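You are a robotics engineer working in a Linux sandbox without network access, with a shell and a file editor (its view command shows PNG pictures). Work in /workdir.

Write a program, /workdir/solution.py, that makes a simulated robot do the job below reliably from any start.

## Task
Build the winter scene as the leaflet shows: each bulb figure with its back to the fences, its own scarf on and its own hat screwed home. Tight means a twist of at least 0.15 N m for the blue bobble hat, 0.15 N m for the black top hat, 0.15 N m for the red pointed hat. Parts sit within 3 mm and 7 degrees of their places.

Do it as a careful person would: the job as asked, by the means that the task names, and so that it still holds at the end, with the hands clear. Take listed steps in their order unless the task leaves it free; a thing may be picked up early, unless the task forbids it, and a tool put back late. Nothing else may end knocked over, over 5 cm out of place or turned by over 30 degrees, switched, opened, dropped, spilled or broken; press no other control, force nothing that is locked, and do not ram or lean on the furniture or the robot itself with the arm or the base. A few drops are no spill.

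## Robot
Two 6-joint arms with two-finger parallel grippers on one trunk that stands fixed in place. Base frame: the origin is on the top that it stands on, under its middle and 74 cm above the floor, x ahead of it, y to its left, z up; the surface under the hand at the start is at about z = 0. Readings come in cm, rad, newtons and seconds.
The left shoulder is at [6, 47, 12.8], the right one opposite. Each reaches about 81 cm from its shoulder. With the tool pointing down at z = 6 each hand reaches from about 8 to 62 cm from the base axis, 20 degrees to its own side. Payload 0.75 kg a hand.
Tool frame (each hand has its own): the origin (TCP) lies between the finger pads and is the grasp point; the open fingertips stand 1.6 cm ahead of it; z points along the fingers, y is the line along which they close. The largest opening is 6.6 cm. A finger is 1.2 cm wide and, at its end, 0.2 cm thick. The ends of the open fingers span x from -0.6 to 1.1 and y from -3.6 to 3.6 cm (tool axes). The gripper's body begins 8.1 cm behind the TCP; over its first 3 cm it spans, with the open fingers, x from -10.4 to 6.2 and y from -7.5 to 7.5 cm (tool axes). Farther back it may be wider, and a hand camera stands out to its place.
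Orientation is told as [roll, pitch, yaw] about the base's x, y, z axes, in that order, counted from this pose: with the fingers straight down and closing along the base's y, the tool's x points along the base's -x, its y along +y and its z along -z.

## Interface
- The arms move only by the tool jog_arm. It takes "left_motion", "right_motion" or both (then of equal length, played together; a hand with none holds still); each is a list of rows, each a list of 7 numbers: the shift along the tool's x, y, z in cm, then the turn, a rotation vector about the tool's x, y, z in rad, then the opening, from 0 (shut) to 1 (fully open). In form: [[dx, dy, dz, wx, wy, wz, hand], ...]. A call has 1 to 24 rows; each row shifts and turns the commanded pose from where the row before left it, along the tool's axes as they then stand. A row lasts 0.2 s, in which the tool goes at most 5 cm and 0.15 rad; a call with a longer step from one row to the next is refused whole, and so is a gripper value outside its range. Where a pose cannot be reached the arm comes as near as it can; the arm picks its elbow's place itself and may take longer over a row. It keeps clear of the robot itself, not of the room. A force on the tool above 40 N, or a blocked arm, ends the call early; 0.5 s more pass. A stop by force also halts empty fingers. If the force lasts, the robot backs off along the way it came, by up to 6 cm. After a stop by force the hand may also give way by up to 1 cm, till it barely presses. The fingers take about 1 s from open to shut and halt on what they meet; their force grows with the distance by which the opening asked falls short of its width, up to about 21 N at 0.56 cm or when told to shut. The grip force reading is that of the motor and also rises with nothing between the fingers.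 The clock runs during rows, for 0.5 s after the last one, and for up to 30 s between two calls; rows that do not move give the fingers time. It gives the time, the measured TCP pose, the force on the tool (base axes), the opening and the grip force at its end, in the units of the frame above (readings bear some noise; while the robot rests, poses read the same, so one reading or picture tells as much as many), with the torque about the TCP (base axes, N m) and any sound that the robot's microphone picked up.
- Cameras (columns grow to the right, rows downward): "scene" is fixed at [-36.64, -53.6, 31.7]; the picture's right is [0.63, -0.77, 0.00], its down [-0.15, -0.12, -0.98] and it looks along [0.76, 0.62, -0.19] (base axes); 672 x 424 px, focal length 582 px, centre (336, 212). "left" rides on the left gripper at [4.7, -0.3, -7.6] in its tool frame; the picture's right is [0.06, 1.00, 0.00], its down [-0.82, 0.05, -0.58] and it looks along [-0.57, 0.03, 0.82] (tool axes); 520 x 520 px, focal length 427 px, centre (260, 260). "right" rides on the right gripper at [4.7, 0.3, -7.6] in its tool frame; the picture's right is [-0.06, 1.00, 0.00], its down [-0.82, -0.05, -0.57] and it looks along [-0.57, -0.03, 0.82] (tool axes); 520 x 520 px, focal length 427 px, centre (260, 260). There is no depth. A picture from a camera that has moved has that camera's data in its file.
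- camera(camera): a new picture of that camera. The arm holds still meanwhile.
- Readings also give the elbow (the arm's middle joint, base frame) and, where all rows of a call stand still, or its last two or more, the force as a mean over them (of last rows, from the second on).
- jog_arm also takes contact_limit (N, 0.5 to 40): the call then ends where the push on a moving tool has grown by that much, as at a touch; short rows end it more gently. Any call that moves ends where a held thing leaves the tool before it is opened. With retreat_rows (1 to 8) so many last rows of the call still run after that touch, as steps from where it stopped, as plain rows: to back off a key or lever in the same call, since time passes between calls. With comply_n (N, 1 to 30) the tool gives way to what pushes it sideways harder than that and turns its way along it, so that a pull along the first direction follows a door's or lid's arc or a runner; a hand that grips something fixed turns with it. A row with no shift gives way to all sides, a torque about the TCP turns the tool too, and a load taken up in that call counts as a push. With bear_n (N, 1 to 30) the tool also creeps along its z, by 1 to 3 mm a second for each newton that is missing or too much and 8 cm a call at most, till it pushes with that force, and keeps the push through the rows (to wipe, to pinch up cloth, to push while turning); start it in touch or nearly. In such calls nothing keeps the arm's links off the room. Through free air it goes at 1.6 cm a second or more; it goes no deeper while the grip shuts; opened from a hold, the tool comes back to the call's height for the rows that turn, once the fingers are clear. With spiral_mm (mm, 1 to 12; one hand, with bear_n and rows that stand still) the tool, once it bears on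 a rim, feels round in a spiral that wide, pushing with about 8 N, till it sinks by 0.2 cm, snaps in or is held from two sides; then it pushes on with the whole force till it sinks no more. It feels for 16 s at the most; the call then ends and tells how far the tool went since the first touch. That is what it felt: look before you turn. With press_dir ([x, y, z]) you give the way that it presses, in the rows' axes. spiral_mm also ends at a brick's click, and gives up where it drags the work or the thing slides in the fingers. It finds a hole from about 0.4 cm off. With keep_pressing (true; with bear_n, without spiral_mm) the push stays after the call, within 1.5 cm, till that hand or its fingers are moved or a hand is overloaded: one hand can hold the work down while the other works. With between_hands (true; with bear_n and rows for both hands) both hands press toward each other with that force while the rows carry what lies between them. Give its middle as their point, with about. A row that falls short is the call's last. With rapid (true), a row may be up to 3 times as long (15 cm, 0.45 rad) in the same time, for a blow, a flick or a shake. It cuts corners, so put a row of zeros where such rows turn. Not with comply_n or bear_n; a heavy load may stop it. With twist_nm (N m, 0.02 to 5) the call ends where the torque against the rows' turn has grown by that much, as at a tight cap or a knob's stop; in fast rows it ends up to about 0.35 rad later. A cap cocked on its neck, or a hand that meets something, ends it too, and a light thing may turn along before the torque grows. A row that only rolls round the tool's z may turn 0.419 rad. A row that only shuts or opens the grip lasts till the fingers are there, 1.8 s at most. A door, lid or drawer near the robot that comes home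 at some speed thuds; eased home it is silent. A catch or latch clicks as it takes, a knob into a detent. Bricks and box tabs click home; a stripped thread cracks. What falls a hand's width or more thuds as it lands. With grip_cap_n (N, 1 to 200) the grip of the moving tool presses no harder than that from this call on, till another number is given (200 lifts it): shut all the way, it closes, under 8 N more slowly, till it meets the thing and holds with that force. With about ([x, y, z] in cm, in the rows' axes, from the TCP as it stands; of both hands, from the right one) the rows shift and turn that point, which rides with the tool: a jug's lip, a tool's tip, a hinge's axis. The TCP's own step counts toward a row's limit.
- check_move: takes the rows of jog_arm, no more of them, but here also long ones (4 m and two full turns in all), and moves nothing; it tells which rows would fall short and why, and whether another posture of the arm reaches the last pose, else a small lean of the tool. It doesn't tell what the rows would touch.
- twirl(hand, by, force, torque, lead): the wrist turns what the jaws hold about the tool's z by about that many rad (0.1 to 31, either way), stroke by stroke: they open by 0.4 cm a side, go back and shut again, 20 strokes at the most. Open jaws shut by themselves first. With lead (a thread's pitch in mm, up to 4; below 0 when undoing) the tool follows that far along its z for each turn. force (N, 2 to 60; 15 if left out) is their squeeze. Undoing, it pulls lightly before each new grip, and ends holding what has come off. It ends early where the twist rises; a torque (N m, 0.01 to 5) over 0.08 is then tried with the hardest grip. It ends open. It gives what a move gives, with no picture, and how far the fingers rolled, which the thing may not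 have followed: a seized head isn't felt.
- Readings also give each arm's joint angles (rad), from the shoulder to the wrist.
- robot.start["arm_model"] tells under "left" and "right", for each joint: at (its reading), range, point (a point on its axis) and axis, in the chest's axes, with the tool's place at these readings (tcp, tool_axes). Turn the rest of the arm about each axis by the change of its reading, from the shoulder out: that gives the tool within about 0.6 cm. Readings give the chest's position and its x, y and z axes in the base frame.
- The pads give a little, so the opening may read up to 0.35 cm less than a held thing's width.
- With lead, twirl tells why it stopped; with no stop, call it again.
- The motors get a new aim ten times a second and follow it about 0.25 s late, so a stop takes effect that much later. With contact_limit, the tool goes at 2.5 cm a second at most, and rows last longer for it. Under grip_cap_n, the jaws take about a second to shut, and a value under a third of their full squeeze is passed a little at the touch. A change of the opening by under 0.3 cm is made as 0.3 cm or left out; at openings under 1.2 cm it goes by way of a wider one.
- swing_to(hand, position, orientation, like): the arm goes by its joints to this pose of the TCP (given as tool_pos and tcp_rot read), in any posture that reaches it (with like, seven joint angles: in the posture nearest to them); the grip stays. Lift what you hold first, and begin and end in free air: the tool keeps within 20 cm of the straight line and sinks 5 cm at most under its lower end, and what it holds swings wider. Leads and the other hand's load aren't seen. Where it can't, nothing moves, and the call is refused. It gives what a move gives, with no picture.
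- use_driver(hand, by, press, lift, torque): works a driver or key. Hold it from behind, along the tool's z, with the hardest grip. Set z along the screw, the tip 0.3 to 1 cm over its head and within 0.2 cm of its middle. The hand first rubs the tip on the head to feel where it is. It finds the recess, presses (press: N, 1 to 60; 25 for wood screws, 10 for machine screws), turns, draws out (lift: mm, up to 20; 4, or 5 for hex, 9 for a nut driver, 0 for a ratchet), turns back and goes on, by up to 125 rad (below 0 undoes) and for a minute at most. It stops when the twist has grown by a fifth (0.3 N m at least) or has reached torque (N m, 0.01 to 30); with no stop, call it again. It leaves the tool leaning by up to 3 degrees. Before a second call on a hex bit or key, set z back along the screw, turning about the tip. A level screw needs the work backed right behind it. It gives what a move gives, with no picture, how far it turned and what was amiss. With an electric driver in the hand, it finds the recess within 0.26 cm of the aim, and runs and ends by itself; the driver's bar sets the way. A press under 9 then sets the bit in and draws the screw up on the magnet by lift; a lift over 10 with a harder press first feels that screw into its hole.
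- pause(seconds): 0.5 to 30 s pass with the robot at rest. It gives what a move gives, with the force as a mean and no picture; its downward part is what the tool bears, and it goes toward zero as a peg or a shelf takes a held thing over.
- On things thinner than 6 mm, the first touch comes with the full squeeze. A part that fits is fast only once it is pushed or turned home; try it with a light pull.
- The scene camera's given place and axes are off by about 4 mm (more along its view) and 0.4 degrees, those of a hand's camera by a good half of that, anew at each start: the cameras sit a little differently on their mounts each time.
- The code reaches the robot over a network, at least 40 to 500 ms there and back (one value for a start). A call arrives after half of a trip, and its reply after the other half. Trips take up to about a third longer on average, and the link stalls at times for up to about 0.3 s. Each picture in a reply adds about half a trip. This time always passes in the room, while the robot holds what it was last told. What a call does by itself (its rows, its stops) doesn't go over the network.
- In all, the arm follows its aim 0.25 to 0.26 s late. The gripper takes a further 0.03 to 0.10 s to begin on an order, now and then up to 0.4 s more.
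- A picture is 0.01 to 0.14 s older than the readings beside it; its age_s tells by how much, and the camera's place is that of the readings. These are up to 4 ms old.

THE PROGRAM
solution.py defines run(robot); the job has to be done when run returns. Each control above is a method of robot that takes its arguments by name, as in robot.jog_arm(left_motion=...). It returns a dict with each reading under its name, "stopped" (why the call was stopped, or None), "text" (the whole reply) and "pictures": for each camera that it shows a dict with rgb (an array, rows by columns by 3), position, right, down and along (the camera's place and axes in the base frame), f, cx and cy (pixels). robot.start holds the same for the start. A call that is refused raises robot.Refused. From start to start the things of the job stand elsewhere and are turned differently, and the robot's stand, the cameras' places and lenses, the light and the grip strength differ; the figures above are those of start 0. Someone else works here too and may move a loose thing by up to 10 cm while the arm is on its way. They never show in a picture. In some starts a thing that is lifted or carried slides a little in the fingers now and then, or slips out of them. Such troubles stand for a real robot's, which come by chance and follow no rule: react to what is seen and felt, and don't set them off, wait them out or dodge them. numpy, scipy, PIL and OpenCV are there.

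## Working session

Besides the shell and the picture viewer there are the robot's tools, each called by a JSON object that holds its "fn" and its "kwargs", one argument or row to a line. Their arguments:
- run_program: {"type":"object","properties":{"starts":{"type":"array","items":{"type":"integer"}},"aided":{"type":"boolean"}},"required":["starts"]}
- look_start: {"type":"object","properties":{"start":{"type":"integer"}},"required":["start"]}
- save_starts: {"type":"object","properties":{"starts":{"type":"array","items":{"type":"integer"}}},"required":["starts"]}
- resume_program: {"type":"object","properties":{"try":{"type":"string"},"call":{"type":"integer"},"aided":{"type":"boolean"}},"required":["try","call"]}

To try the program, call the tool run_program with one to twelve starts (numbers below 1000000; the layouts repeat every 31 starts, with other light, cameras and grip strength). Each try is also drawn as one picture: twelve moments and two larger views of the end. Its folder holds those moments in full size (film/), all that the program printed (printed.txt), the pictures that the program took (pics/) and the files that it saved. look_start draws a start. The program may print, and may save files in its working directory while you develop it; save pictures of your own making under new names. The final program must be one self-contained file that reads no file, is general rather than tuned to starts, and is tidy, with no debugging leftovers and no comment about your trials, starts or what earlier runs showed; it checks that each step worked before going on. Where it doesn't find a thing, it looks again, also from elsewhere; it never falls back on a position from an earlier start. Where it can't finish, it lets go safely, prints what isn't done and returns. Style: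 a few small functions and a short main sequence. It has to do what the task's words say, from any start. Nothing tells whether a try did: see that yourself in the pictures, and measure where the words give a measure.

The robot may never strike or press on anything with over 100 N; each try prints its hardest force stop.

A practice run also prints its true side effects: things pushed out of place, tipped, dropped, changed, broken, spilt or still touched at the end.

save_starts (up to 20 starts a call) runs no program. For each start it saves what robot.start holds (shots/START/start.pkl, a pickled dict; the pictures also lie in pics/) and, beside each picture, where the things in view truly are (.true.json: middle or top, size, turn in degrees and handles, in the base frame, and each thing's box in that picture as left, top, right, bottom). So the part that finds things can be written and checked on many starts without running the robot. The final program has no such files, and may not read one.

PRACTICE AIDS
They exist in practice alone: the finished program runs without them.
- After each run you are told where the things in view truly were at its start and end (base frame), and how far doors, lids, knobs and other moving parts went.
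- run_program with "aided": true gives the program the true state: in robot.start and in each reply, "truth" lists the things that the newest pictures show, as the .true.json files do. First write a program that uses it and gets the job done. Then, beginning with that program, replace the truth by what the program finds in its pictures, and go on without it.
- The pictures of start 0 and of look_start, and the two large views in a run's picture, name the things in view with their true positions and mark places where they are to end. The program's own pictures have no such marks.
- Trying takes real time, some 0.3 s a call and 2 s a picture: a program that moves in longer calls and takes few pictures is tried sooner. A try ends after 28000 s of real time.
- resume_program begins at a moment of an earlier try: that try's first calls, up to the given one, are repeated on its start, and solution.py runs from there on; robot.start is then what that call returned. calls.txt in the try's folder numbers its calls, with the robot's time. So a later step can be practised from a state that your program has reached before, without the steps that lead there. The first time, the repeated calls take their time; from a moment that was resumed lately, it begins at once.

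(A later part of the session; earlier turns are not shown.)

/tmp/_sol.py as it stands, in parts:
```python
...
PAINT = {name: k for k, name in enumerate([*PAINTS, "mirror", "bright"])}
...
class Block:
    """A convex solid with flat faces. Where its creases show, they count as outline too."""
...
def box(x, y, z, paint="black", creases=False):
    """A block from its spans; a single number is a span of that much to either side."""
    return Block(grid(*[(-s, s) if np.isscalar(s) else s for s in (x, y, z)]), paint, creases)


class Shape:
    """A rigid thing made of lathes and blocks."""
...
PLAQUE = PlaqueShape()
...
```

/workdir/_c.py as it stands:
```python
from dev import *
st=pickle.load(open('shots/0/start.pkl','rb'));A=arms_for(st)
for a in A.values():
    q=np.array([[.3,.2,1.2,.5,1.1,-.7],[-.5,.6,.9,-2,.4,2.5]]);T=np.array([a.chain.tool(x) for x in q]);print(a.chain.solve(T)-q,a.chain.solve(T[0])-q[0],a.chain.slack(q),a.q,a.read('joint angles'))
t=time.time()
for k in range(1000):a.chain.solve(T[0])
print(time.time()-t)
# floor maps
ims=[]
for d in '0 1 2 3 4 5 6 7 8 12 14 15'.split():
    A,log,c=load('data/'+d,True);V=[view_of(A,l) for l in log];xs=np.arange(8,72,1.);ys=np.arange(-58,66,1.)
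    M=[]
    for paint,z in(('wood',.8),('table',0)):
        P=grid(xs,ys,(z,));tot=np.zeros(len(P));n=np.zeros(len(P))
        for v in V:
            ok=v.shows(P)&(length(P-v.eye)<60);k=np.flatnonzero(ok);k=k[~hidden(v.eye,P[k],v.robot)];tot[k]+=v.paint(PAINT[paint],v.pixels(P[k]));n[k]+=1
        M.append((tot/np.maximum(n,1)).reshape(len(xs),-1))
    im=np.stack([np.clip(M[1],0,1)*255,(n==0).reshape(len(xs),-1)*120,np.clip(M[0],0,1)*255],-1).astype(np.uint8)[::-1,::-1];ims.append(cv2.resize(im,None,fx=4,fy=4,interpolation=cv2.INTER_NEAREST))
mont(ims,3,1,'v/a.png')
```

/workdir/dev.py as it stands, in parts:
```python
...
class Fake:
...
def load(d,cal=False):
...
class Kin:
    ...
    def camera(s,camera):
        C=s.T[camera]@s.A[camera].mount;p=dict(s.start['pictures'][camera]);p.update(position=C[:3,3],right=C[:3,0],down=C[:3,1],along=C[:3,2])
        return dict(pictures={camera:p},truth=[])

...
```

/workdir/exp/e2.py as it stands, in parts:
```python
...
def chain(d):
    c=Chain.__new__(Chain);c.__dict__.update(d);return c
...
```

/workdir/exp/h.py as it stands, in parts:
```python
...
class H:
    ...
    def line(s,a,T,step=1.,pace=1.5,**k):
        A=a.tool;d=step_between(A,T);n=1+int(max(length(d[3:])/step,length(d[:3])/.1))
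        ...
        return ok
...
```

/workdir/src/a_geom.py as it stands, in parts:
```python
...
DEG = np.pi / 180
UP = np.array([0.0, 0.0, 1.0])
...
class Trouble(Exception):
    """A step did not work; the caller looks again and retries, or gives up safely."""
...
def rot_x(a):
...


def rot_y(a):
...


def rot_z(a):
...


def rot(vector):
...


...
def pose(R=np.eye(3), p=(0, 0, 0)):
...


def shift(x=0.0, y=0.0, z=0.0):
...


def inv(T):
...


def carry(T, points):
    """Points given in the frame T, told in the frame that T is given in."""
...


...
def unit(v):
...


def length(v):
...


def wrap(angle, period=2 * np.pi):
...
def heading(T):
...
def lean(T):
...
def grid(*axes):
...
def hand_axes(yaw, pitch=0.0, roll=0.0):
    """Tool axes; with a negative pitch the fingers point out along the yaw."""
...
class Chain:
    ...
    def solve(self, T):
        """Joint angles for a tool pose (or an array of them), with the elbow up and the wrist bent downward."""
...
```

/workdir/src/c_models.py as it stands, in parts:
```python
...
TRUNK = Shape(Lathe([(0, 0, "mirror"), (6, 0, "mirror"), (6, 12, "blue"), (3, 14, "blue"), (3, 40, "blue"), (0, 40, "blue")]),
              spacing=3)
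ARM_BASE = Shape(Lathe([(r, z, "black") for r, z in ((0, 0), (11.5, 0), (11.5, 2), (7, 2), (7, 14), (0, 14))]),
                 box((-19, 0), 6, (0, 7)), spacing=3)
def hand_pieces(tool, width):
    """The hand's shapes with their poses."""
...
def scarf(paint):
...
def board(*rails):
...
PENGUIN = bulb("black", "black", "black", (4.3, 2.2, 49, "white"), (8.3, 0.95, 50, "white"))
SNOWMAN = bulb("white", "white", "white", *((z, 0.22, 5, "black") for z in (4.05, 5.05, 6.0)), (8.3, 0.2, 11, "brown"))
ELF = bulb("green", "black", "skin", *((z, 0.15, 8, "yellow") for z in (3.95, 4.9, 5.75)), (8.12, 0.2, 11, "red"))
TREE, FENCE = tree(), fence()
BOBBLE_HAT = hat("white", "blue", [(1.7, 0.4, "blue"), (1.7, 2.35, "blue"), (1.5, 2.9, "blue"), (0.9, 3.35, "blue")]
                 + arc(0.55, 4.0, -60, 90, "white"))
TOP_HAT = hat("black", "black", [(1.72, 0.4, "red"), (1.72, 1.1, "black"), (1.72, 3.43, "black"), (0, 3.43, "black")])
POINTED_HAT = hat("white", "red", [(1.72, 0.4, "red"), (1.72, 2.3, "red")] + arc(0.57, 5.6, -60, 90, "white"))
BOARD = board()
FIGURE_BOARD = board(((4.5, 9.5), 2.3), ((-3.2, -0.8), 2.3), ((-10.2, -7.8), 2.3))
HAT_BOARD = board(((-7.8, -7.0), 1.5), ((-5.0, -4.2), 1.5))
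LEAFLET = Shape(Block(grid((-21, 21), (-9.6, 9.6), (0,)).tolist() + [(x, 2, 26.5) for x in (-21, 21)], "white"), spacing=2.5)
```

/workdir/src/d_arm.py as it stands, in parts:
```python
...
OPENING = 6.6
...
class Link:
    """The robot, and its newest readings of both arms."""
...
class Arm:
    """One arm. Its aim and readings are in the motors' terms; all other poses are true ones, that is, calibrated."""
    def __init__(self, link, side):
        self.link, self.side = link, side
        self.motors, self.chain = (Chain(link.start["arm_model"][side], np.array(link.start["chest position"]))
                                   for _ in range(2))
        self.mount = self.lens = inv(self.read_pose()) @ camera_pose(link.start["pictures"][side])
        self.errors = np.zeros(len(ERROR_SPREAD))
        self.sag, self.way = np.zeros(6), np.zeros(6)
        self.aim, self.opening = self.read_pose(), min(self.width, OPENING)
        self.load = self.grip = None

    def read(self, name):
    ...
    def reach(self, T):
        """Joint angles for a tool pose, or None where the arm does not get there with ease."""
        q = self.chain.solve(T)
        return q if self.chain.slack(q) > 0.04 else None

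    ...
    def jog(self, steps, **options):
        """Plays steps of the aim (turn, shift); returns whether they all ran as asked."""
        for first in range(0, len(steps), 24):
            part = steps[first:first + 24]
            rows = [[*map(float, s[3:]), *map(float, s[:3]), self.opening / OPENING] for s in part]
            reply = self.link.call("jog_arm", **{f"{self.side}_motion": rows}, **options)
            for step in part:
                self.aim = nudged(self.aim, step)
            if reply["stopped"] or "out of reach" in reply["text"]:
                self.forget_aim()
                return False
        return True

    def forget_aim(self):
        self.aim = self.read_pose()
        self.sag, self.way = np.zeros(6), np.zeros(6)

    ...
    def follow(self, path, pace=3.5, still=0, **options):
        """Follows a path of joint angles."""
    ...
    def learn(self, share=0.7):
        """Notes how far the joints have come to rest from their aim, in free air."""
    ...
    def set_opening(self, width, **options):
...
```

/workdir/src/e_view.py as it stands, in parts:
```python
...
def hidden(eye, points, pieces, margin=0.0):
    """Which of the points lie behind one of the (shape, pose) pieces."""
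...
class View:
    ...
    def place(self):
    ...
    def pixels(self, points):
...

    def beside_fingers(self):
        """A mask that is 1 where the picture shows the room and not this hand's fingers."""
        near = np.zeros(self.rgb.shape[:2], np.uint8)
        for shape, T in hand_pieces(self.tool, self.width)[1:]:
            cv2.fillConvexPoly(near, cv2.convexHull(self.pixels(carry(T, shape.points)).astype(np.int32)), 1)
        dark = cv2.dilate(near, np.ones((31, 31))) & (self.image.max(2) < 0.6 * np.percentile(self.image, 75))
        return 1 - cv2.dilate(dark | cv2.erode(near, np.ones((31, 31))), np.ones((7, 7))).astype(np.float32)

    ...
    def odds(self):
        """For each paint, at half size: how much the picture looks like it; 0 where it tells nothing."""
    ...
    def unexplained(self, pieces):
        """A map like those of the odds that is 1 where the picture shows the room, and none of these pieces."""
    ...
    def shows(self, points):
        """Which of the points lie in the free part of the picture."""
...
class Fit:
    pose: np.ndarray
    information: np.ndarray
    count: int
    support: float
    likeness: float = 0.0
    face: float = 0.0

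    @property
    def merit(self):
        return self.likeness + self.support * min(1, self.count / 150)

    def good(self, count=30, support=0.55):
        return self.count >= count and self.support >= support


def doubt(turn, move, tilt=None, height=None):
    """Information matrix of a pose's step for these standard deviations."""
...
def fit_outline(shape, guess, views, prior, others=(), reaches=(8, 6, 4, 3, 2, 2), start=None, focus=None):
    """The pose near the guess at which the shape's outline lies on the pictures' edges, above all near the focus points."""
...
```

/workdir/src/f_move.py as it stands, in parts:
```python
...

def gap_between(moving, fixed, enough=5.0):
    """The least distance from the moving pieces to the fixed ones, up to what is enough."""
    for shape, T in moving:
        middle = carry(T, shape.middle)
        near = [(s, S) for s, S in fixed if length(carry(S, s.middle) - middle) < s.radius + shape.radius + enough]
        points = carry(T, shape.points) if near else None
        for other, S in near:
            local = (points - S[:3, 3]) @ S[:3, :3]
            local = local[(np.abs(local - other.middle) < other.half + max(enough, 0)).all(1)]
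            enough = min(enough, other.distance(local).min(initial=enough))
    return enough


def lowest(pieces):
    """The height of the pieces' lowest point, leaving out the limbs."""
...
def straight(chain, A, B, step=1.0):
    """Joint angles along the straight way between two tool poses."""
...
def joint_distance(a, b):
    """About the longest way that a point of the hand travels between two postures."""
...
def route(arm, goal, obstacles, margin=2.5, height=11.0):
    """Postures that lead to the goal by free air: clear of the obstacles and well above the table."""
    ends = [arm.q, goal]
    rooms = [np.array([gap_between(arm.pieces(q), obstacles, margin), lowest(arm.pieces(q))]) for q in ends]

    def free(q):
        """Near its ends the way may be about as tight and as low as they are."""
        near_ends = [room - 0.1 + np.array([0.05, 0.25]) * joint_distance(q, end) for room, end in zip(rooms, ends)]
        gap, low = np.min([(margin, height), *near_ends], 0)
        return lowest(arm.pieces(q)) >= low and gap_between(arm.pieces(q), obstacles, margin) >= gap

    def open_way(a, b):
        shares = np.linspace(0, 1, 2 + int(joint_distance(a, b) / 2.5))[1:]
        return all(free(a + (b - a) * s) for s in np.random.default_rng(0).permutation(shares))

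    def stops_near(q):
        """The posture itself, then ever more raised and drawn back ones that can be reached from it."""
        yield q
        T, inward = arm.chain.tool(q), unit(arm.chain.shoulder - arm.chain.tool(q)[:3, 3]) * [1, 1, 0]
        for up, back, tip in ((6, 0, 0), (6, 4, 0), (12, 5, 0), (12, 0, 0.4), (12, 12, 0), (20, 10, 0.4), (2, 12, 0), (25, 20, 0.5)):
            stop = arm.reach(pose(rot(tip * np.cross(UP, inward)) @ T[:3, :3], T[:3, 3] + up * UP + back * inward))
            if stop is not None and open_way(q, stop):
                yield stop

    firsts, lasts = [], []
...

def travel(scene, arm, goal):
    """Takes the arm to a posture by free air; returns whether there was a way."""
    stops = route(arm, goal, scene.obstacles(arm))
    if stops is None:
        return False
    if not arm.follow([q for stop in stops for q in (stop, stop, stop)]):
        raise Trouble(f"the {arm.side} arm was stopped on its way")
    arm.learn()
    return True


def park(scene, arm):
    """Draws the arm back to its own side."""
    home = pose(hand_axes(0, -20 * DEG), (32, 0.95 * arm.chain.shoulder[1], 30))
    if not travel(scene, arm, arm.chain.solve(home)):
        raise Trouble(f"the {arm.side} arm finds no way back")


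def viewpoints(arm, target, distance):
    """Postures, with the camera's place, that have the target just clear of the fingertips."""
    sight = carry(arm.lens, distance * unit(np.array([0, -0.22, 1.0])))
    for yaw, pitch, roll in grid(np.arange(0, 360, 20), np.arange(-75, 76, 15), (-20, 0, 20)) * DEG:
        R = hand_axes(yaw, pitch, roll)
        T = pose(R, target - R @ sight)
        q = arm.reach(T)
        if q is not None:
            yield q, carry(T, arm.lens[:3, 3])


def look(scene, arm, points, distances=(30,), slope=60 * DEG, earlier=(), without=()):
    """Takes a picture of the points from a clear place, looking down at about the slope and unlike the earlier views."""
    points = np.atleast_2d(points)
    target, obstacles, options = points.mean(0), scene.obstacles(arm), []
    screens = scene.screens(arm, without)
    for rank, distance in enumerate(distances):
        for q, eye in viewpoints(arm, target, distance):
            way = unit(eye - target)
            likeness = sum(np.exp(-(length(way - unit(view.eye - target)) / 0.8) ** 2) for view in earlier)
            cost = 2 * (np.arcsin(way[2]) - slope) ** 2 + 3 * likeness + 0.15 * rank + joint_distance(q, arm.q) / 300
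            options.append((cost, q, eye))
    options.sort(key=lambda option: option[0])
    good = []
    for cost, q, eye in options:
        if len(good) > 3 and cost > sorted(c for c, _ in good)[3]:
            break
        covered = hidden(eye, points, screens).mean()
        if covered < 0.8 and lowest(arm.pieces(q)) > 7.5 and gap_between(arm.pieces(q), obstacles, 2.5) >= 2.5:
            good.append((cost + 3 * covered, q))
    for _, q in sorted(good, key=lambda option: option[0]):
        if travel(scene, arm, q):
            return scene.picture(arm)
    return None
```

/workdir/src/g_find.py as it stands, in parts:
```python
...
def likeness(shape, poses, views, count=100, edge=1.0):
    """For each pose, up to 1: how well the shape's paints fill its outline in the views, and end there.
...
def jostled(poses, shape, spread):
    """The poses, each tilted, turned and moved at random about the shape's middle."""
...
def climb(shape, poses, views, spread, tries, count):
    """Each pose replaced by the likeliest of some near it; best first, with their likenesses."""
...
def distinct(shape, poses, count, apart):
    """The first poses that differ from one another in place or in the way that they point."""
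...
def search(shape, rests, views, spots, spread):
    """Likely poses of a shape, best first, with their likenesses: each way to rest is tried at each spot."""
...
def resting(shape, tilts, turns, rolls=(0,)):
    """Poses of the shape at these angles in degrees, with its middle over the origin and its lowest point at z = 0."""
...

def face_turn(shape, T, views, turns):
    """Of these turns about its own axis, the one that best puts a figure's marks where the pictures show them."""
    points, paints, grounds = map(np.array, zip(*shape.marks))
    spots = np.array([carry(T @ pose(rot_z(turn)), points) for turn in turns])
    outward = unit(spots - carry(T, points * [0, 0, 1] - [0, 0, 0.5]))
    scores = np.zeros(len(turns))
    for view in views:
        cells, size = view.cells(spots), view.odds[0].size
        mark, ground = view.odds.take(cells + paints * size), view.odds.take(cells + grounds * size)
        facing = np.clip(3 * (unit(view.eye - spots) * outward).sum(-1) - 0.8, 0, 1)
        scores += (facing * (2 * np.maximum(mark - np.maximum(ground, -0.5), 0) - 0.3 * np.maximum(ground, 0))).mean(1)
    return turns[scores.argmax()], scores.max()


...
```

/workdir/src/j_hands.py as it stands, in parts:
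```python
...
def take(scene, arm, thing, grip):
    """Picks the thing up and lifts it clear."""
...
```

View /workdir/v/a.png

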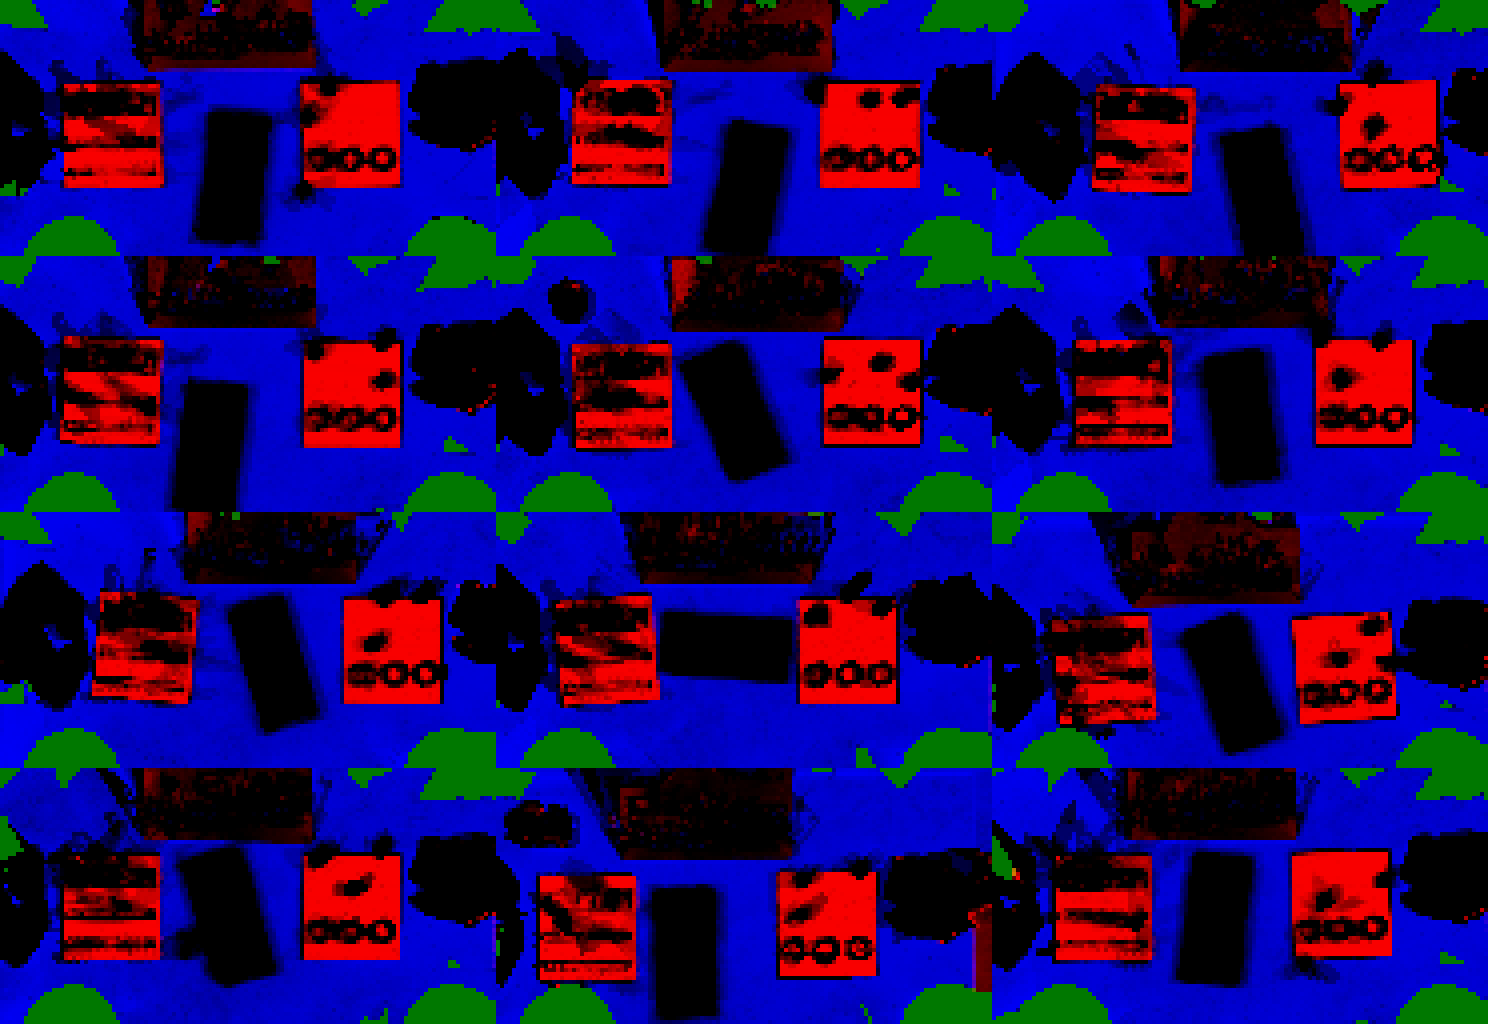

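```bash
cd /workdir && mkdir -p old && cp -r src old/src1 && python3 - <<'E'
p='src/c_models.py';s=open(p).read()
s=s.replace("BOARD = board()\n","")
s=s.replace('''LEAFLET = Shape(Block(grid((-21, 21), (-9.6, 9.6), (0,)).tolist() + [(x, 2, 26.5) for x in (-21, 21)], "white"), spacing=2.5)''',
'''LEAFLET = Shape(Block(np.r_[grid((-22, 22), (-9.6, 9.6), (0,)), grid((-22, 22), (-2, 2), (26.5,))]), spacing=5)
WALLS = Shape(box((-30, 90), (67, 70), (0, 70)), box((76, 80), 70, (0, 70)), spacing=20)
UNSEEN = Shape(box((15, 70), 70, (0, 13)), box((52, 80), 70, (0, 30)), spacing=20)''')
open(p,'w').write(s)

p='src/d_arm.py';s=open(p).read()
s=s.replace('''        self.load = self.grip = None
''','''        self.load = self.grip = self.table_colour = None
        self.booked = []  # postures that the other arm has to leave room for
''')
s=s.replace("return q if self.chain.slack(q) > 0.04 else None","return q if self.chain.slack(q) > 0.03 else None")
s=s.replace('''                self.forget_aim()
                return False
''','''                self.forget_aim()
                self.check_load()
                return False
''')
s=s.replace('''    def forget_aim(self):''','''    def check_load(self):
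        thing = self.load
        if thing and (self.width < 0.55 * thing.width or "left the tool" in (self.link.reply["stopped"] or "")):
            thing.pose, self.load = self.tool @ self.grip, None
            thing.lose()
            raise Trouble(f"the {thing.name} has slipped out of the fingers")

    def forget_aim(self):''')
open(p,'w').write(s)

p='src/e_view.py';s=open(p).read()
s=s.replace('''    face: float = 0.0
''','')
s=s.replace('''    def beside_fingers(self):''','''    def beside_fingers(self):''')
open(p,'w').write(s)

p='src/f_move.py';s=open(p).read()
s=s.replace('''    rooms = [np.array([gap_between(arm.pieces(q), obstacles, margin), lowest(arm.pieces(q))]) for q in ends]

    def free(q):
        """Near its ends the way may be about as tight and as low as they are."""
        near_ends = [room - 0.1 + np.array([0.05, 0.25]) * joint_distance(q, end) for room, end in zip(rooms, ends)]
        gap, low = np.min([(margin, height), *near_ends], 0)
        return lowest(arm.pieces(q)) >= low and gap_between(arm.pieces(q), obstacles, margin) >= gap
''','''
    def room_at(q):
        pieces = arm.pieces(q)
        return np.array([gap_between(pieces, obstacles, margin), min(lowest(pieces[:3]), lowest(pieces) + height / 2)])

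    rooms = [room_at(q) for q in ends]

    def free(q):
        """Near its ends the way may be about as tight and as low as they are."""
        near_ends = [room - 0.1 + np.array([0.05, 0.25]) * joint_distance(q, end) for room, end in zip(rooms, ends)]
        return (room_at(q) >= np.min([(margin, height), *near_ends], 0)).all()
''')
s=s.replace('''        for up, back, tip in ((6, 0, 0), (6, 4, 0), (12, 5, 0), (12, 0, 0.4), (12, 12, 0), (20, 10, 0.4), (2, 12, 0), (25, 20, 0.5)):
            stop = arm.reach(pose(rot(tip * np.cross(UP, inward)) @ T[:3, :3], T[:3, 3] + up * UP + back * inward))
            if stop is not None and open_way(q, stop):
                yield stop
''','''        for up, back, tip in ((6, 0, 0), (6, 0, 0.3), (6, 4, 0), (12, 5, 0), (12, 0, 0.5), (12, 12, 0), (20, 10, 0.4),
                              (2, 12, 0), (25, 20, 0.5)):
            stop = arm.chain.solve(pose(rot(tip * np.cross(UP, inward)) @ T[:3, :3], T[:3, 3] + up * UP + back * inward))
            stop = np.clip(q + wrap(stop - q), arm.chain.low + 0.04, arm.chain.high - 0.04)
            if open_way(q, stop):
                yield stop
''')
a=s.index('def travel');b=s.index('def viewpoints')
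s=s[:a]+'''def travel(scene, arm, goal):
    """Takes the arm to a posture by free air; returns whether it got there."""
    stops = route(arm, goal, scene.obstacles(arm))
    if stops is None:
        return False
    arm.booked = []
    if not arm.follow([q for stop in stops for q in (stop, stop, stop)]):
        if scene.link.reply["stopped"]:
            raise Trouble(f"the {arm.side} arm was stopped on its way")
        return False
    arm.learn()
    return True


def park(scene, arm):
    """Draws the arm back to its own side; returns whether it got there."""
    homes = (pose(hand_axes(0, -20 * DEG), (32, side * arm.chain.shoulder[1], z)) for side, z in ((0.95, 30), (0.8, 36)))
    return any(travel(scene, arm, arm.chain.solve(home)) for home in homes)


def go_to(scene, arm, goal, later=()):
    """Takes the arm to a posture, and the other arm out of its way, also for the postures that come later."""
    mate = scene.other(arm)
    mate.booked = []
    if min(gap_between(arm.pieces(q), mate.pieces(), 4) for q in (goal, *later)) < 4 or not travel(scene, arm, goal):
        if not (park(scene, mate) and travel(scene, arm, goal)):
            raise Trouble(f"the {arm.side} arm finds no way")
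    arm.booked = list(later)


def glide(arm, T, pace=1.0, **options):
    """Moves the tool in a straight line."""
    return arm.follow(straight(arm.chain, arm.tool, T, pace), 1.5 * pace, **options)


'''+s[b:]
a=s.index('def viewpoints')
s=s[:a]+'''def viewpoints(arm, target, distance):
    """Postures, with the camera's place, that have the target just clear of the fingertips."""
    sight = carry(arm.lens, distance * unit(np.array([0, -0.22, 1.0])))
    tools = np.array([pose(R, target - R @ sight) for R in LOOKING_AXES])
    postures = arm.chain.solve(tools)
    within = arm.chain.slack(postures) > 0.06
    return zip(postures[within], (tools @ arm.lens)[within, :3, 3])


def look(scene, arm, points, distances=(30,), slope=60 * DEG, earlier=(), without=(), floor=11.0):
    """Takes a picture of the points from a clear place, looking down at about the slope and unlike the earlier views."""
    points = np.atleast_2d(points)
    target, obstacles, options, here = points.mean(0), scene.obstacles(arm), [], arm.q
    screens = scene.screens(arm, without)
    if arm.opening < OPENING:
        arm.set_opening(OPENING)
    for rank, distance in enumerate(distances):
        for q, eye in viewpoints(arm, target, distance):
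            way = unit(eye - target)
            alike = sum(np.exp(-(length(way - unit(view.eye - target)) / 0.8) ** 2) for view in earlier)
            cost = 2 * (np.arcsin(way[2]) - slope) ** 2 + 3 * alike + 0.15 * rank + joint_distance(q, here) / 300
            options.append((cost, q, eye))
    good = []
    for cost, q, eye in sorted(options, key=lambda option: option[0]):
        if len(good) > 3 and cost > good[3][0]:
            break
        if lowest(arm.pieces(q)) > floor and gap_between(arm.pieces(q), obstacles, 2.5) >= 2.5:
            covered = hidden(eye, points, screens).mean()
            good = sorted(good + [(cost + 3 * covered, q)] * int(covered < 0.8), key=lambda option: option[0])
    for _, q in good[:8]:
        if travel(scene, arm, q):
            return scene.picture(arm)
    return None
'''
s=s.replace('''def gap_between(moving''','''LOOKING_AXES = [hand_axes(*angles) for angles in grid(np.arange(0, 360, 20), np.arange(-75, 76, 15), (-20, 0, 20)) * DEG]


def gap_between(moving''')
open(p,'w').write(s)

p='src/g_find.py';s=open(p).read()
a=s.index('def face_turn')
s=s[:a]+'''def face_turn(shape, T, views, others):
    """The turn about its own axis that best puts a figure's marks where the pictures show them."""
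    points, paints, grounds = map(np.array, zip(*shape.marks))
    turns = np.arange(-180, 180, 4) * DEG
    spots = np.array([carry(T @ pose(rot_z(turn)), points) for turn in turns])
    outward = unit(spots - carry(T, points * [0, 0, 1] - [0, 0, 0.5]))
    scores = np.zeros(len(turns))
    for view in views:
        cells, size = view.cells(spots), view.odds[0].size
        mark, ground = view.odds.take(cells + paints * size), view.odds.take(cells + grounds * size)
        facing = np.clip(3 * (unit(view.eye - spots) * outward).sum(-1) - 0.8, 0, 1)
        facing *= ~hidden(view.eye, spots.reshape(-1, 3), others + view.robot).reshape(facing.shape)
        scores += (facing * (2 * np.maximum(mark - np.maximum(ground, -0.5), 0) - 0.3 * np.maximum(ground, 0))).mean(1)
    return turns[scores.argmax()]


def resting_fit(shape, T, masked, others):
    """The fit of a thing that rests near this pose; one that is nearly upright is taken to be quite so."""
    views = [view for view, _ in masked if view.shows(carry(T, shape.middle)[None])[0]]
    views = sorted(views, key=lambda view: length(view.eye - T[:3, 3]))[:5]
    if not views:
        return Fit(T, np.zeros((6, 6)), 0, 0)
    fit = fit_outline(shape, T, views, doubt(0.2, 0.5), others, (8, 6, 4, 3, 2))
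    T, tilt = fit.pose, 0.05
    if lean(T) < 5 * DEG:
        T, tilt = pose(rot_z(heading(T)), carry(T, shape.middle)) @ shift(*-shape.middle), 1e-4
    if shape.marks:
        T = T @ pose(rot_z(face_turn(shape, T, views, others)))
    fit = fit_outline(shape, T, views, doubt(0.07, 0.2, tilt), others, (4, 3, 2, 2))
    fit.likeness = likeness(shape, fit.pose[None], masked)[0]
    return fit


def find(thing, views, others, near=None, reach=14.0):
    """The fit of a thing at its likeliest pose on the table; the other pieces are known to be something else."""
    shape = thing.shape
    spots = grid(np.arange(8, 70, 1.4), np.arange(-54, 62, 1.4), (0.2, 1.2))
    if near is not None:
        spots = spots[length(spots[:, :2] - near[:2]) < reach]
    rolls = thing.turns[:2 if shape.marks else 1]
    rests = resting(shape, (0,), thing.turns) + resting(shape, thing.tilts, range(0, 360, 30), rolls)
    masked = [(view, view.unexplained([p for p in others if p[0].radius < 10] + view.robot)) for view in views]
    poses, _ = search(shape, rests, masked, spots, np.array([0.08, 0.08, 0.15, 0.4, 0.4, 0.4]))
    return max((resting_fit(shape, T, masked, others) for T in distinct(shape, poses, 4, 2)), key=lambda fit: fit.merit)


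def poses_near(shape, guess, masked, turn, move):
    """The guess, and the likeliest poses that are about this far from it."""
    spread = np.array([turn, turn, turn / 2, move, move, move])
    poses = np.r_[[guess], jostled(np.array([guess] * 7), shape, spread)]
    for size in (0.7, 0.5, 0.35, 0.2):
        poses, _ = climb(shape, poses, masked, size * spread, 20, 100)
    return [guess, *distinct(shape, poses, 2, 1)]


def masks_for(thing, T, views, others):
    """The views, each with a mask that leaves out the robot and the things that stand in front of this one."""
    def in_front(view):
        far = length(view.eye - carry(T, thing.shape.middle))
        return [(shape, S) for shape, S in others if shape.radius < 10 and length((S - T)[:2, 3]) > 2
                and length(view.eye - carry(S, shape.middle)) < far]

    return [(view, view.unexplained(in_front(view) + view.robot[1:3])) for view in views]


def find_near(thing, views, others):
    """The fit of a thing that rests about where it is thought to be."""
    masked = masks_for(thing, thing.pose, views, others)
    poses = poses_near(thing.shape, thing.pose, masked, 0.1, 0.5)
    if thing.shape is FENCE:
        poses += [poses[1] @ shift(x=picket) for picket in (-1.6, 1.6)]
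    return max((resting_fit(thing.shape, T, masked, others) for T in poses), key=lambda fit: fit.merit)


class Ground:
    """The table from above, in cells of 1 cm: where it looks bare and where it looks like wood."""
    CORNER, SIZE = np.array([6, -58]), (78, 124)

    def __init__(self, views):
        self.bare, self.wood = self.looks(views, "table", 0), self.looks(views, "wood", 0.8)
        self.room = cv2.distanceTransform((cv2.blur(self.bare, (2, 2)) > 0.1).astype(np.uint8), cv2.DIST_L2, 0)

    def looks(self, views, paint, height):
        cells = grid(*map(np.arange, self.SIZE), (height,)) + [*self.CORNER, 0]
        total, count = np.zeros((2, len(cells)), np.float32)
        for view in views:
            k = np.flatnonzero(view.shows(cells) & (length(cells - view.eye) < 60))
            k = k[~hidden(view.eye, cells[k], view.robot)]
            total[k] += view.paint(PAINT[paint], view.pixels(cells[k]))
            count[k] += 1
        return (total / np.maximum(count, 1)).reshape(self.SIZE)

    def find_patch(self, image, half, turns):
        """The pose of the rectangle that best covers a patch of the image, which is then wiped from it."""
        best = (-np.inf,)
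        for turn in np.array(turns) * DEG:
            outside = (np.abs(grid(*[np.arange(-30, 31)] * 2) @ rot_z(turn)[:2, :2]) - half).max(1).reshape(61, 61)
            template = (np.clip(-2 * outside, -1, 1) * (outside < 3)).astype(np.float32)
            _, score, _, (j, i) = cv2.minMaxLoc(cv2.filter2D(image, -1, template, borderType=cv2.BORDER_CONSTANT))
            best = max(best, (score, turn, i, j))
        T = pose(rot_z(best[1]), (*(self.CORNER + best[2:]), 0))
        self.wipe(image, T, half)
        return T

    def wipe(self, image, T, half):
        corners = carry(T, grid((-1, 1), (-1, 1), (0,)) * [*half, 0])[:, :2] - self.CORNER
        cv2.fillConvexPoly(image, cv2.convexHull(np.round(corners[:, ::-1]).astype(np.int32)), 0)

    def furniture(self, views, plaque):
        """The two boards, told apart by the edges of their rails, and the leaflet."""
        def best_fit(shape, T):
            near = sorted(views, key=lambda view: length(view.eye + 30 * view.pose[:3, 2] - T[:3, 3]))[:8]
            return max((fit_outline(shape, T @ pose(rot_z(k * np.pi)), near, doubt(0.05, 1, 0.001, 0.02), (), (9, 6, 4, 2))
                        for k in (0, 1)), key=lambda fit: fit.support)

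        wood, covered = np.maximum(self.wood - 0.2, 0), np.maximum(0.1 - self.bare, 0)
        patches = [self.find_patch(wood, (12, 13), range(0, 180, 2)) for _ in range(2)]
        pairs = [[(shape, best_fit(shape, T)) for shape, T in zip((FIGURE_BOARD, HAT_BOARD), order)]
                 for order in (patches, patches[::-1])]
        boards = [(shape, fit.pose) for shape, fit in max(pairs, key=lambda pair: sum(fit.support for _, fit in pair))]
        for shape, T in boards + [(PLAQUE, plaque)]:
            self.wipe(covered, T, shape.half[:2] + 1)
        return boards + [(LEAFLET, self.find_patch(covered.clip(0, 0.2), LEAFLET.half[:2], range(60, 121, 3)))]

    def free_spots(self, radius):
        """Points on bare table with this much room around them."""
        return np.c_[np.argwhere(self.room > radius) + self.CORNER, np.zeros((self.room > radius).sum())]
'''
open(p,'w').write(s)
E
cat > src/h_job.py <<'E'


# ---------------------------------------------------------------- the job

ANY_TURN = tuple(range(0, 360, 15))


@dataclass(eq=False)
class Thing:
    """A part of the scene. Its angles are in degrees."""
    name: str
    shape: Shape
    base: "Thing" = None  # what it goes into or onto
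    spot: tuple = (0, 0, 0)  # where it is put, in the base's frame
    fits: tuple = ANY_TURN  # the turns that it may have there
    depth: float = 1.1  # how far it goes down into or over its base
    thread: float = 0.0  # how much farther it is screwed
    tips: tuple = ((0, 0, 0.3),)  # the points that meet the base first
    pinch: float = 0.0  # the height at which the fingers take it
    width: float = 0.0  # its width there
    turns: tuple = (0,)  # turns that look different
    tilts: tuple = ()  # tilts at which it may lie about
    pose: np.ndarray = None
    last_seen: np.ndarray = None
    placed: bool = False
    tight: bool = False

    @property
    def middle(self):
        return carry(self.pose, self.shape.middle)

    @property
    def snug(self):
        """Whether it goes into a close hole, rather than loosely over a figure."""
        return self.base.shape is PLAQUE

    @property
    def done(self):
        return self.placed and (self.tight or not self.thread)

    def places(self):
        return [self.base.pose @ pose(rot_z(turn * DEG), self.spot) for turn in self.fits]

    def in_place(self):
        """Whether it sits in its place, as nearly as pictures can tell."""
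        if self.base.pose is None or not self.base.placed:
            return False
        off = min((inv(place) @ self.pose for place in self.places()), key=lambda T: abs(heading(T)))
        aside, above = length(carry(off, self.shape.middle)[:2]), off[2, 3]
        return bool(aside < 0.5 and -0.45 - self.thread < above < 0.45 and lean(off) < 6 * DEG and abs(heading(off)) < 30 * DEG)

    def lose(self):
        """Notes that it is no longer where it was."""
        self.last_seen, self.pose, self.placed, self.tight = self.last_seen if self.pose is None else self.middle, None, False, False


def leaflet_steps(plaque):
    """The parts, step by step as the leaflet has them; the figures face the plaque's -y, away from the fences."""
    figures = [Thing(name, shape, plaque, (*pocket, 0.7), (0,), pinch=10.2, width=2.5, turns=(0, 180, 90, 270), tilts=(104,))
               for name, shape, pocket in zip(("penguin", "snowman", "elf"), (PENGUIN, SNOWMAN, ELF), PLAQUE.POCKETS)]
    scarves = [Thing(f"{paint} scarf", scarf(paint), figure, (0, 0, 6.2), depth=5.3, pinch=0.75, width=5.55)
               for paint, figure in zip(("yellow", "red", "purple"), figures)]
    hats = [Thing(f"{name} hat", shape, figure, (0, 0, 10.08), depth=1.4, thread=0.72, pinch=1.6, width=3.35, tilts=(tilt,))
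            for name, shape, tilt, figure in zip(("bobble", "top", "pointed"), (BOBBLE_HAT, TOP_HAT, POINTED_HAT),
                                                 (100, 97, 108), figures)]
    sides = (("left", -1), ("right", 1))
    fences = [Thing(f"{name} fence", FENCE, plaque, (4.7 * side, 5, 0.7), (0, 180), tips=((-3, 0, 0.3), (3, 0, 0.3)),
                    pinch=5.15, width=0.72, turns=ANY_TURN[:12], tilts=(90,)) for name, side in sides]
    trees = [Thing(f"{name} tree", TREE, plaque, (12.5 * side, 4, 0.7), pinch=3.45, width=3.85, tilts=(75, 102))
             for name, side in sides]
    return [figures, scarves, hats, fences, trees]


class Scene:
    """What is known of the arms and of the things on the table."""

    def __init__(self, robot):
        self.link = Link(robot)
        self.arms = [Arm(self.link, side) for side in ("left", "right")]
        self.plaque = Thing("plaque", PLAQUE, placed=True)
        self.steps = leaflet_steps(self.plaque)
        self.things = [thing for step in self.steps for thing in step]
        self.room = [(shape, np.eye(4)) for shape in (TRUNK, WALLS)]
        self.furniture, self.ground = [(UNSEEN, np.eye(4))], None

    def other(self, arm):
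        return self.arms[arm is self.arms[0]]

    def riders(self, base):
        return [thing for thing in self.things if thing.base is base and thing.placed]

    def move_base(self, base, T):
        """Notes a thing's new pose; what sits on it has gone along."""
        for rider in self.riders(base):
            self.move_base(rider, T @ inv(base.pose) @ rider.pose)
        base.pose = T

    def pieces(self, without=()):
        """The shapes and poses of what stands on the table."""
        left_out = [*without, *(arm.load for arm in self.arms)]
        return self.furniture + [(t.shape, t.pose) for t in (self.plaque, *self.things) if t.pose is not None and t not in left_out]

    def obstacles(self, arm):
        mate = self.other(arm)
        return self.room + self.pieces() + [piece for q in (mate.q, *mate.booked) for piece in mate.pieces(q)]

    def screens(self, arm, without=()):
        """What may hide things from this arm's camera."""
        mate = self.other(arm)
        return [p for p in self.pieces(without) if p[0] is not UNSEEN] + mate.pieces()[:5 if mate.load in without else None]

    def picture(self, arm):
        view = arm.picture()
        bases = [(ARM_BASE, shift(*a.chain.shoulder[:2])) for a in self.arms]
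        view.robot = self.other(arm).pieces()[:5] + arm.pieces()[3:5] + bases
        view.tools = {a: a.tool for a in self.arms}
        return view
E
rm src/i_scene.py src/j_hands.py
cat > src/j_plan.py <<'E'


# ---------------------------------------------------------------- planning

PAD = 0.8  # how far ahead of the TCP the fingers pinch
LIFT = 2.6  # how far a thing is lifted straight up from where it rests


@dataclass
class Move:
    cost: float
    arm: Arm
    grip: np.ndarray  # the thing's pose in the tool's frame
    place: np.ndarray
    last: bool = True


def grip_for(thing, azimuth, pitch):
    """The thing's pose in the tool's frame when it is pinched across its axis."""
    return inv(shift(z=thing.pinch) @ pose(hand_axes(azimuth, pitch)) @ shift(z=-PAD))


def jaws_for(thing):
    return min(thing.width + 1.8, OPENING)


def grips_of(thing):
    """Grips in which the shut fingers touch the thing only where they pinch it."""
    grips = []
    for pitch in np.arange(-90, 91, 10) * DEG:
        fingers = hand_pieces(inv(grip_for(thing, 0, pitch)), thing.width + 0.4)
        if gap_between(fingers, [(thing.shape, np.eye(4))], 1) > 0:
            grips += [grip_for(thing, turn * DEG, pitch) for turn in ((0, 180) if thing.shape is FENCE else ANY_TURN)]
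    return np.array(grips)


def rise_for(thing):
    """How far above its place a thing is held before it goes in."""
    return thing.depth + (1.8 if thing.snug else 1.0)


def holds(arm, thing, places, grips, rise, ease=1.0):
    """For each place and grip: the postures at it, over it and with the fingers drawn off; and a cost for their strain."""
    T = np.array(places)[:, None] @ np.linalg.inv(grips)
    spans = [carry(grip, thing.shape.points) for grip in grips]
    back = np.array([shift(z=span[np.abs(span[:, 0]) < 2, 2].min(initial=0) - 2.4) for span in spans])
    leaning = arm.chain.solve(np.array([T @ back @ pose(rot_y(lean)) for lean in (0, 0.2, -0.2)]))
    first_easy = np.minimum(arm.chain.slack(leaning), 0.1).argmax(0)
    off = np.take_along_axis(leaning, first_easy[None, ..., None], 0)[0]
    postures = np.stack([arm.chain.solve(T), arm.chain.solve(shift(z=rise) @ T), off], -2)
    slack = arm.chain.slack(postures).min(-1)
    strain = 0.6 * np.arccos(np.clip(-T[..., 2, 2], -1, 1)) ** 2 + 4 * np.maximum(0.4 - slack, 0) ** 2
    return postures, np.where((slack > 0.025 + 0.035 * ease) & (np.ptp(postures, axis=-2).max(-1) < 0.9), strain, np.inf)


def crowding(arm, thing, postures, obstacles, ease=1.0):
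    """A cost for how near the open hand comes to other things; infinite if it would touch."""
    at, _, off = postures
    cost = 0
    for q in (at, (at + off) / 2, off):
        hand, *fingers, upper, fore = arm.pieces(q, jaws_for(thing))[:5]
        tips = gap_between(fingers, obstacles, min(1.2, lowest(fingers)))
        body = gap_between([hand, upper, fore], obstacles, min(3.0, lowest([hand])))
        if tips < 0.25 * ease - 0.1 or body < 0.5 * ease + 0.15:
            return np.inf
        cost = max(cost, (1.2 - tips) ** 2 + 0.2 * (3 - body) ** 2)
    return cost


def best_hold(scene, arm, thing, places, grips, rise, ease=0.0):
    """The easiest way for an arm to hold a thing at one of the places, as (cost, place, grip, postures), or None."""
    postures, costs = holds(arm, thing, places, grips, rise, ease)
    costs = costs + joint_distance(postures[..., 1, :], arm.q) / 150
    obstacles, best = scene.room + scene.pieces([thing]), (np.inf,)
    for p, g in zip(*np.unravel_index(np.argsort(costs, None), costs.shape)):
        if not costs[p, g] < best[0] - 0.05:
            break
        cost = costs[p, g] + crowding(arm, thing, postures[p, g], obstacles, ease)
        if cost < best[0]:
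            best = (cost, places[p], grips[g], postures[p, g])
    return best if best[0] < np.inf else None


class Planner:
    """Finds ways to bring a thing to its place, where needed by setting it down and taking it anew."""

    def __init__(self, scene, thing):
        self.scene, self.thing, self.grips = scene, thing, grips_of(thing)
        self.obstacles, self.known = scene.room + scene.pieces([thing]), {}

    def crowding(self, arm, postures):
        key = (arm.side, *postures[0].round(3), *postures[2].round(2))
        if key not in self.known:
            self.known[key] = crowding(arm, self.thing, postures, self.obstacles)
        return self.known[key]

    def move(self, start, places, rise, limit=np.inf):
        """The cheapest single move from the start to one of the places, or None."""
        best, askew = None, np.arccos(np.clip(-self.grips[:, 2, 2], -1, 1))
        for arm in self.scene.arms:
            (takes,), (take_costs,) = holds(arm, self.thing, [start], self.grips, LIFT)
            usable = np.flatnonzero(take_costs + askew < limit)
            if not len(usable):
                continue
            puts, costs = holds(arm, self.thing, places, self.grips[usable], rise)
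            costs = costs + (take_costs + askew)[usable]
            for p, k in zip(*np.unravel_index(np.argsort(costs, None), costs.shape)):
                if not costs[p, k] < limit - 0.1:
                    break
                cost = costs[p, k] + self.crowding(arm, takes[usable[k]])
                if cost < limit and cost + self.crowding(arm, puts[p, k]) < limit:
                    limit = cost + self.crowding(arm, puts[p, k])
                    best = Move(limit, arm, self.grips[usable[k]], places[p])
        return best

    def spots(self, count=7):
        """Free points on the table, well apart, that the arms reach with ease."""
        radius = self.thing.shape.radius + 1.5
        spots = self.scene.ground.free_spots(radius)
        spots = spots[np.min([shape.distance(carry(inv(T), spots + UP)) for shape, T in self.obstacles], 0) > radius]
        far = np.array([np.abs(length((spots - arm.chain.shoulder)[:, :2]) - 42) for arm in self.scene.arms])
        spots, chosen = spots[np.argsort(far.min(0) + 0.15 * length(spots - self.thing.middle))], []
        while len(spots) and len(chosen) < count:
            chosen.append(spots[0])
            spots = spots[length(spots - spots[0]) > 7]
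        return chosen

    def rests(self, start, lying):
        """Ways to set the thing down, each a list of poses that are equally good for what follows."""
        shape, spots = self.thing.shape, self.spots()
        if not lying and self.thing.shape not in (TREE, FENCE):
            yield from ([shift(*spot) @ T for T in resting(shape, (0,), ANY_TURN)] for spot in spots)
        if lying and lean(start) > 45 * DEG:
            way, roll = Rotation.from_matrix(start[:3, :3]).as_euler("ZXZ", degrees=True)[::2]
            for spot, turn in itertools.product(spots, range(0, 360, 45)):
                yield [shift(*spot) @ resting(shape, self.thing.tilts[-1:], (turn,), (roll,))[0]]

    def plan(self, start, relays, limit):
        """The first move of a way with at most so many relays, in which no move costs more than the limit."""
        if not relays:
            face_known = lean(start) < 45 * DEG or not self.thing.shape.marks
            return self.move(start, self.thing.places(), rise_for(self.thing), limit) if face_known else None
        for places in itertools.chain(self.rests(start, False), self.rests(start, True) if start is self.thing.pose else ()):
            move = self.move(start, places, LIFT, limit)
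            if move and any(self.plan(move.place, fewer, limit) for fewer in range(relays)):
                move.last = False
                return move
        return None


def plan_move(scene, thing):
    """The next move on the thing's way to its place."""
    planner = Planner(scene, thing)
    for relays, limit in ((0, 3.5), (1, 3.5), (0, 7), (1, 7), (2, 7)):
        move = planner.plan(thing.pose, relays, limit)
        if move:
            return move
    raise Trouble(f"there is no way to bring the {thing.name} to its place")
E
python3 - <<'E'
p='/workdir/dev.py';s=open(p).read()
s+='''
def shot_truth(n):
    T=[]
    for g in glob.glob(f'/workdir/shots/{n}/pics/*.true.json'):
        j=json.load(open(g));T+=j if isinstance(j,list) else j.get('things',j)
    return list({(t['name'],tuple(np.round(t['centre']))):t for t in T}.values())
def key_of(th):return {'purple scarf':'purple','bobble hat':'bobble','pointed hat':'pointed'}.get(th.name,th.name.replace('left ','').replace('right ',''))
def truth_scene(n,seed=0):
    sc=Scene(Fake(pickle.load(open(f'/workdir/shots/{n}/start.pkl','rb'))));T=shot_truth(n);rg=np.random.default_rng(seed+n)
    def get(w,sh):
        t=[t for t in T if w in t['name']]
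        if not t:return None
        t=t[0];T.remove(t);R=rot_z(t['yaw']*DEG)
        if t['tilt']>5:R=rot_z(rg.uniform(0,7))@rot_x(t['tilt']*DEG)@R
        return pose(R,t['centre'])@shift(*-sh.middle)
    sc.plaque.pose=get('plaque',PLAQUE);sc.furniture=[(sh,get(w,sh)) for w,sh in(('figure b',FIGURE_BOARD),('hat board',HAT_BOARD),('leaflet',LEAFLET))]
    for th in sc.things:th.pose=get(key_of(th),th.shape)
    g=sc.ground=Ground.__new__(Ground);bare=np.ones(g.SIZE,np.float32);bare[:3]=0;bare[:,:20]=0;bare[:,-14:]=0;bare[62:]=0
    for sh,P in sc.furniture+[(PLAQUE,sc.plaque.pose)]:g.wipe(bare,P,sh.half[:2]+.5)
    for y in(-47,47):cv2.circle(bare,(y+58,0),12,0,-1)
    g.room=cv2.distanceTransform(bare.astype(np.uint8),cv2.DIST_L2,0)
    return sc
'''
open(p,'w').write(s)
E
cat > exp/p1.py <<'E'
from dev import *
seed=int(sys.argv[2]) if len(sys.argv)>2 else 0
for n in eval(sys.argv[1]):
    sc=truth_scene(n,seed);out=[];t0=time.time()
    for step in sc.steps:
        for th in step*2:
            if th.placed:continue
            if th.pose is None:out.append(th.name+' unknown');th.pose=th.places()[0];th.placed=True;continue
            s=''
            try:
                for k in range(4):
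                    t=time.time();m=plan_move(sc,th);th.pose=m.place;s+=' %s%.0f/%.1f'%(m.arm.side[0],180-lean(m.grip)/DEG,m.cost)+('' if m.last else '>%s%s'%('L' if lean(m.place)>1 else 'U',m.place[:2,3].round()))+(' (%.0fs)'%(time.time()-t) if time.time()-t>4 else '')
                    if m.last:th.pose=th.pose@shift(z=-th.thread);th.placed=True;break
                if k or m.cost>2.2:out.append(th.name+s)
            except Trouble as e:out.append(th.name+s+' FAIL(%.0fs)'%(time.time()-t))
    print(n,' | '.join(out),'%.0fs'%(time.time()-t0),flush=True)
E
cp exp/p1.py _c.py; (timeout 550 python3 _c.py "range(0,16)" > /tmp/p0.txt 2>&1 & timeout 550 python3 _c.py "range(16,31)" > /tmp/p1.txt 2>&1; wait); cat /tmp/p0.txt /tmp/p1.txt
```

```text
Traceback (most recent call last):
  File "/workdir/_c.py", line 4, in <module>
    sc=truth_scene(n,seed);out=[];t0=time.time()
  File "/workdir/dev.py", line 136, in truth_scene
    for sh,P in sc.furniture+[(PLAQUE,sc.plaque.pose)]:g.wipe(bare,P,sh.half[:2]+.5)
                                                       ~~~~~~^^^^^^^^^^^^^^^^^^^^^^^
  File "/tmp/_sol.py", line 1166, in wipe
    corners = carry(T, grid((-1, 1), (-1, 1), (0,)) * [*half, 0])[:, :2] - self.CORNER
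              ~~~~~^^^^^^^^^^^^^^^^^^^^^^^^^^^^^^^^^^^^^^^^^^^^^^
  File "/tmp/_sol.py", line 67, in carry
    return np.asarray(points) @ T[:3, :3].T + T[:3, 3]
                                ~^^^^^^^^
TypeError: 'NoneType' object is not subscriptable
Traceback (most recent call last):
  File "/workdir/_c.py", line 4, in <module>
    sc=truth_scene(n,seed);out=[];t0=time.time()
  File "/workdir/dev.py", line 136, in truth_scene
    for sh,P in sc.furniture+[(PLAQUE,sc.plaque.pose)]:g.wipe(bare,P,sh.half[:2]+.5)
                                                       ~~~~~~^^^^^^^^^^^^^^^^^^^^^^^
  File "/tmp/_sol.py", line 1166, in wipe
    corners = carry(T, grid((-1, 1), (-1, 1), (0,)) * [*half, 0])[:, :2] - self.CORNER
              ~~~~~^^^^^^^^^^^^^^^^^^^^^^^^^^^^^^^^^^^^^^^^^^^^^^
  File "/tmp/_sol.py", line 67, in carry
    return np.asarray(points) @ T[:3, :3].T + T[:3, 3]
                                ~^^^^^^^^
TypeError: 'NoneType' object is not subscriptable
```

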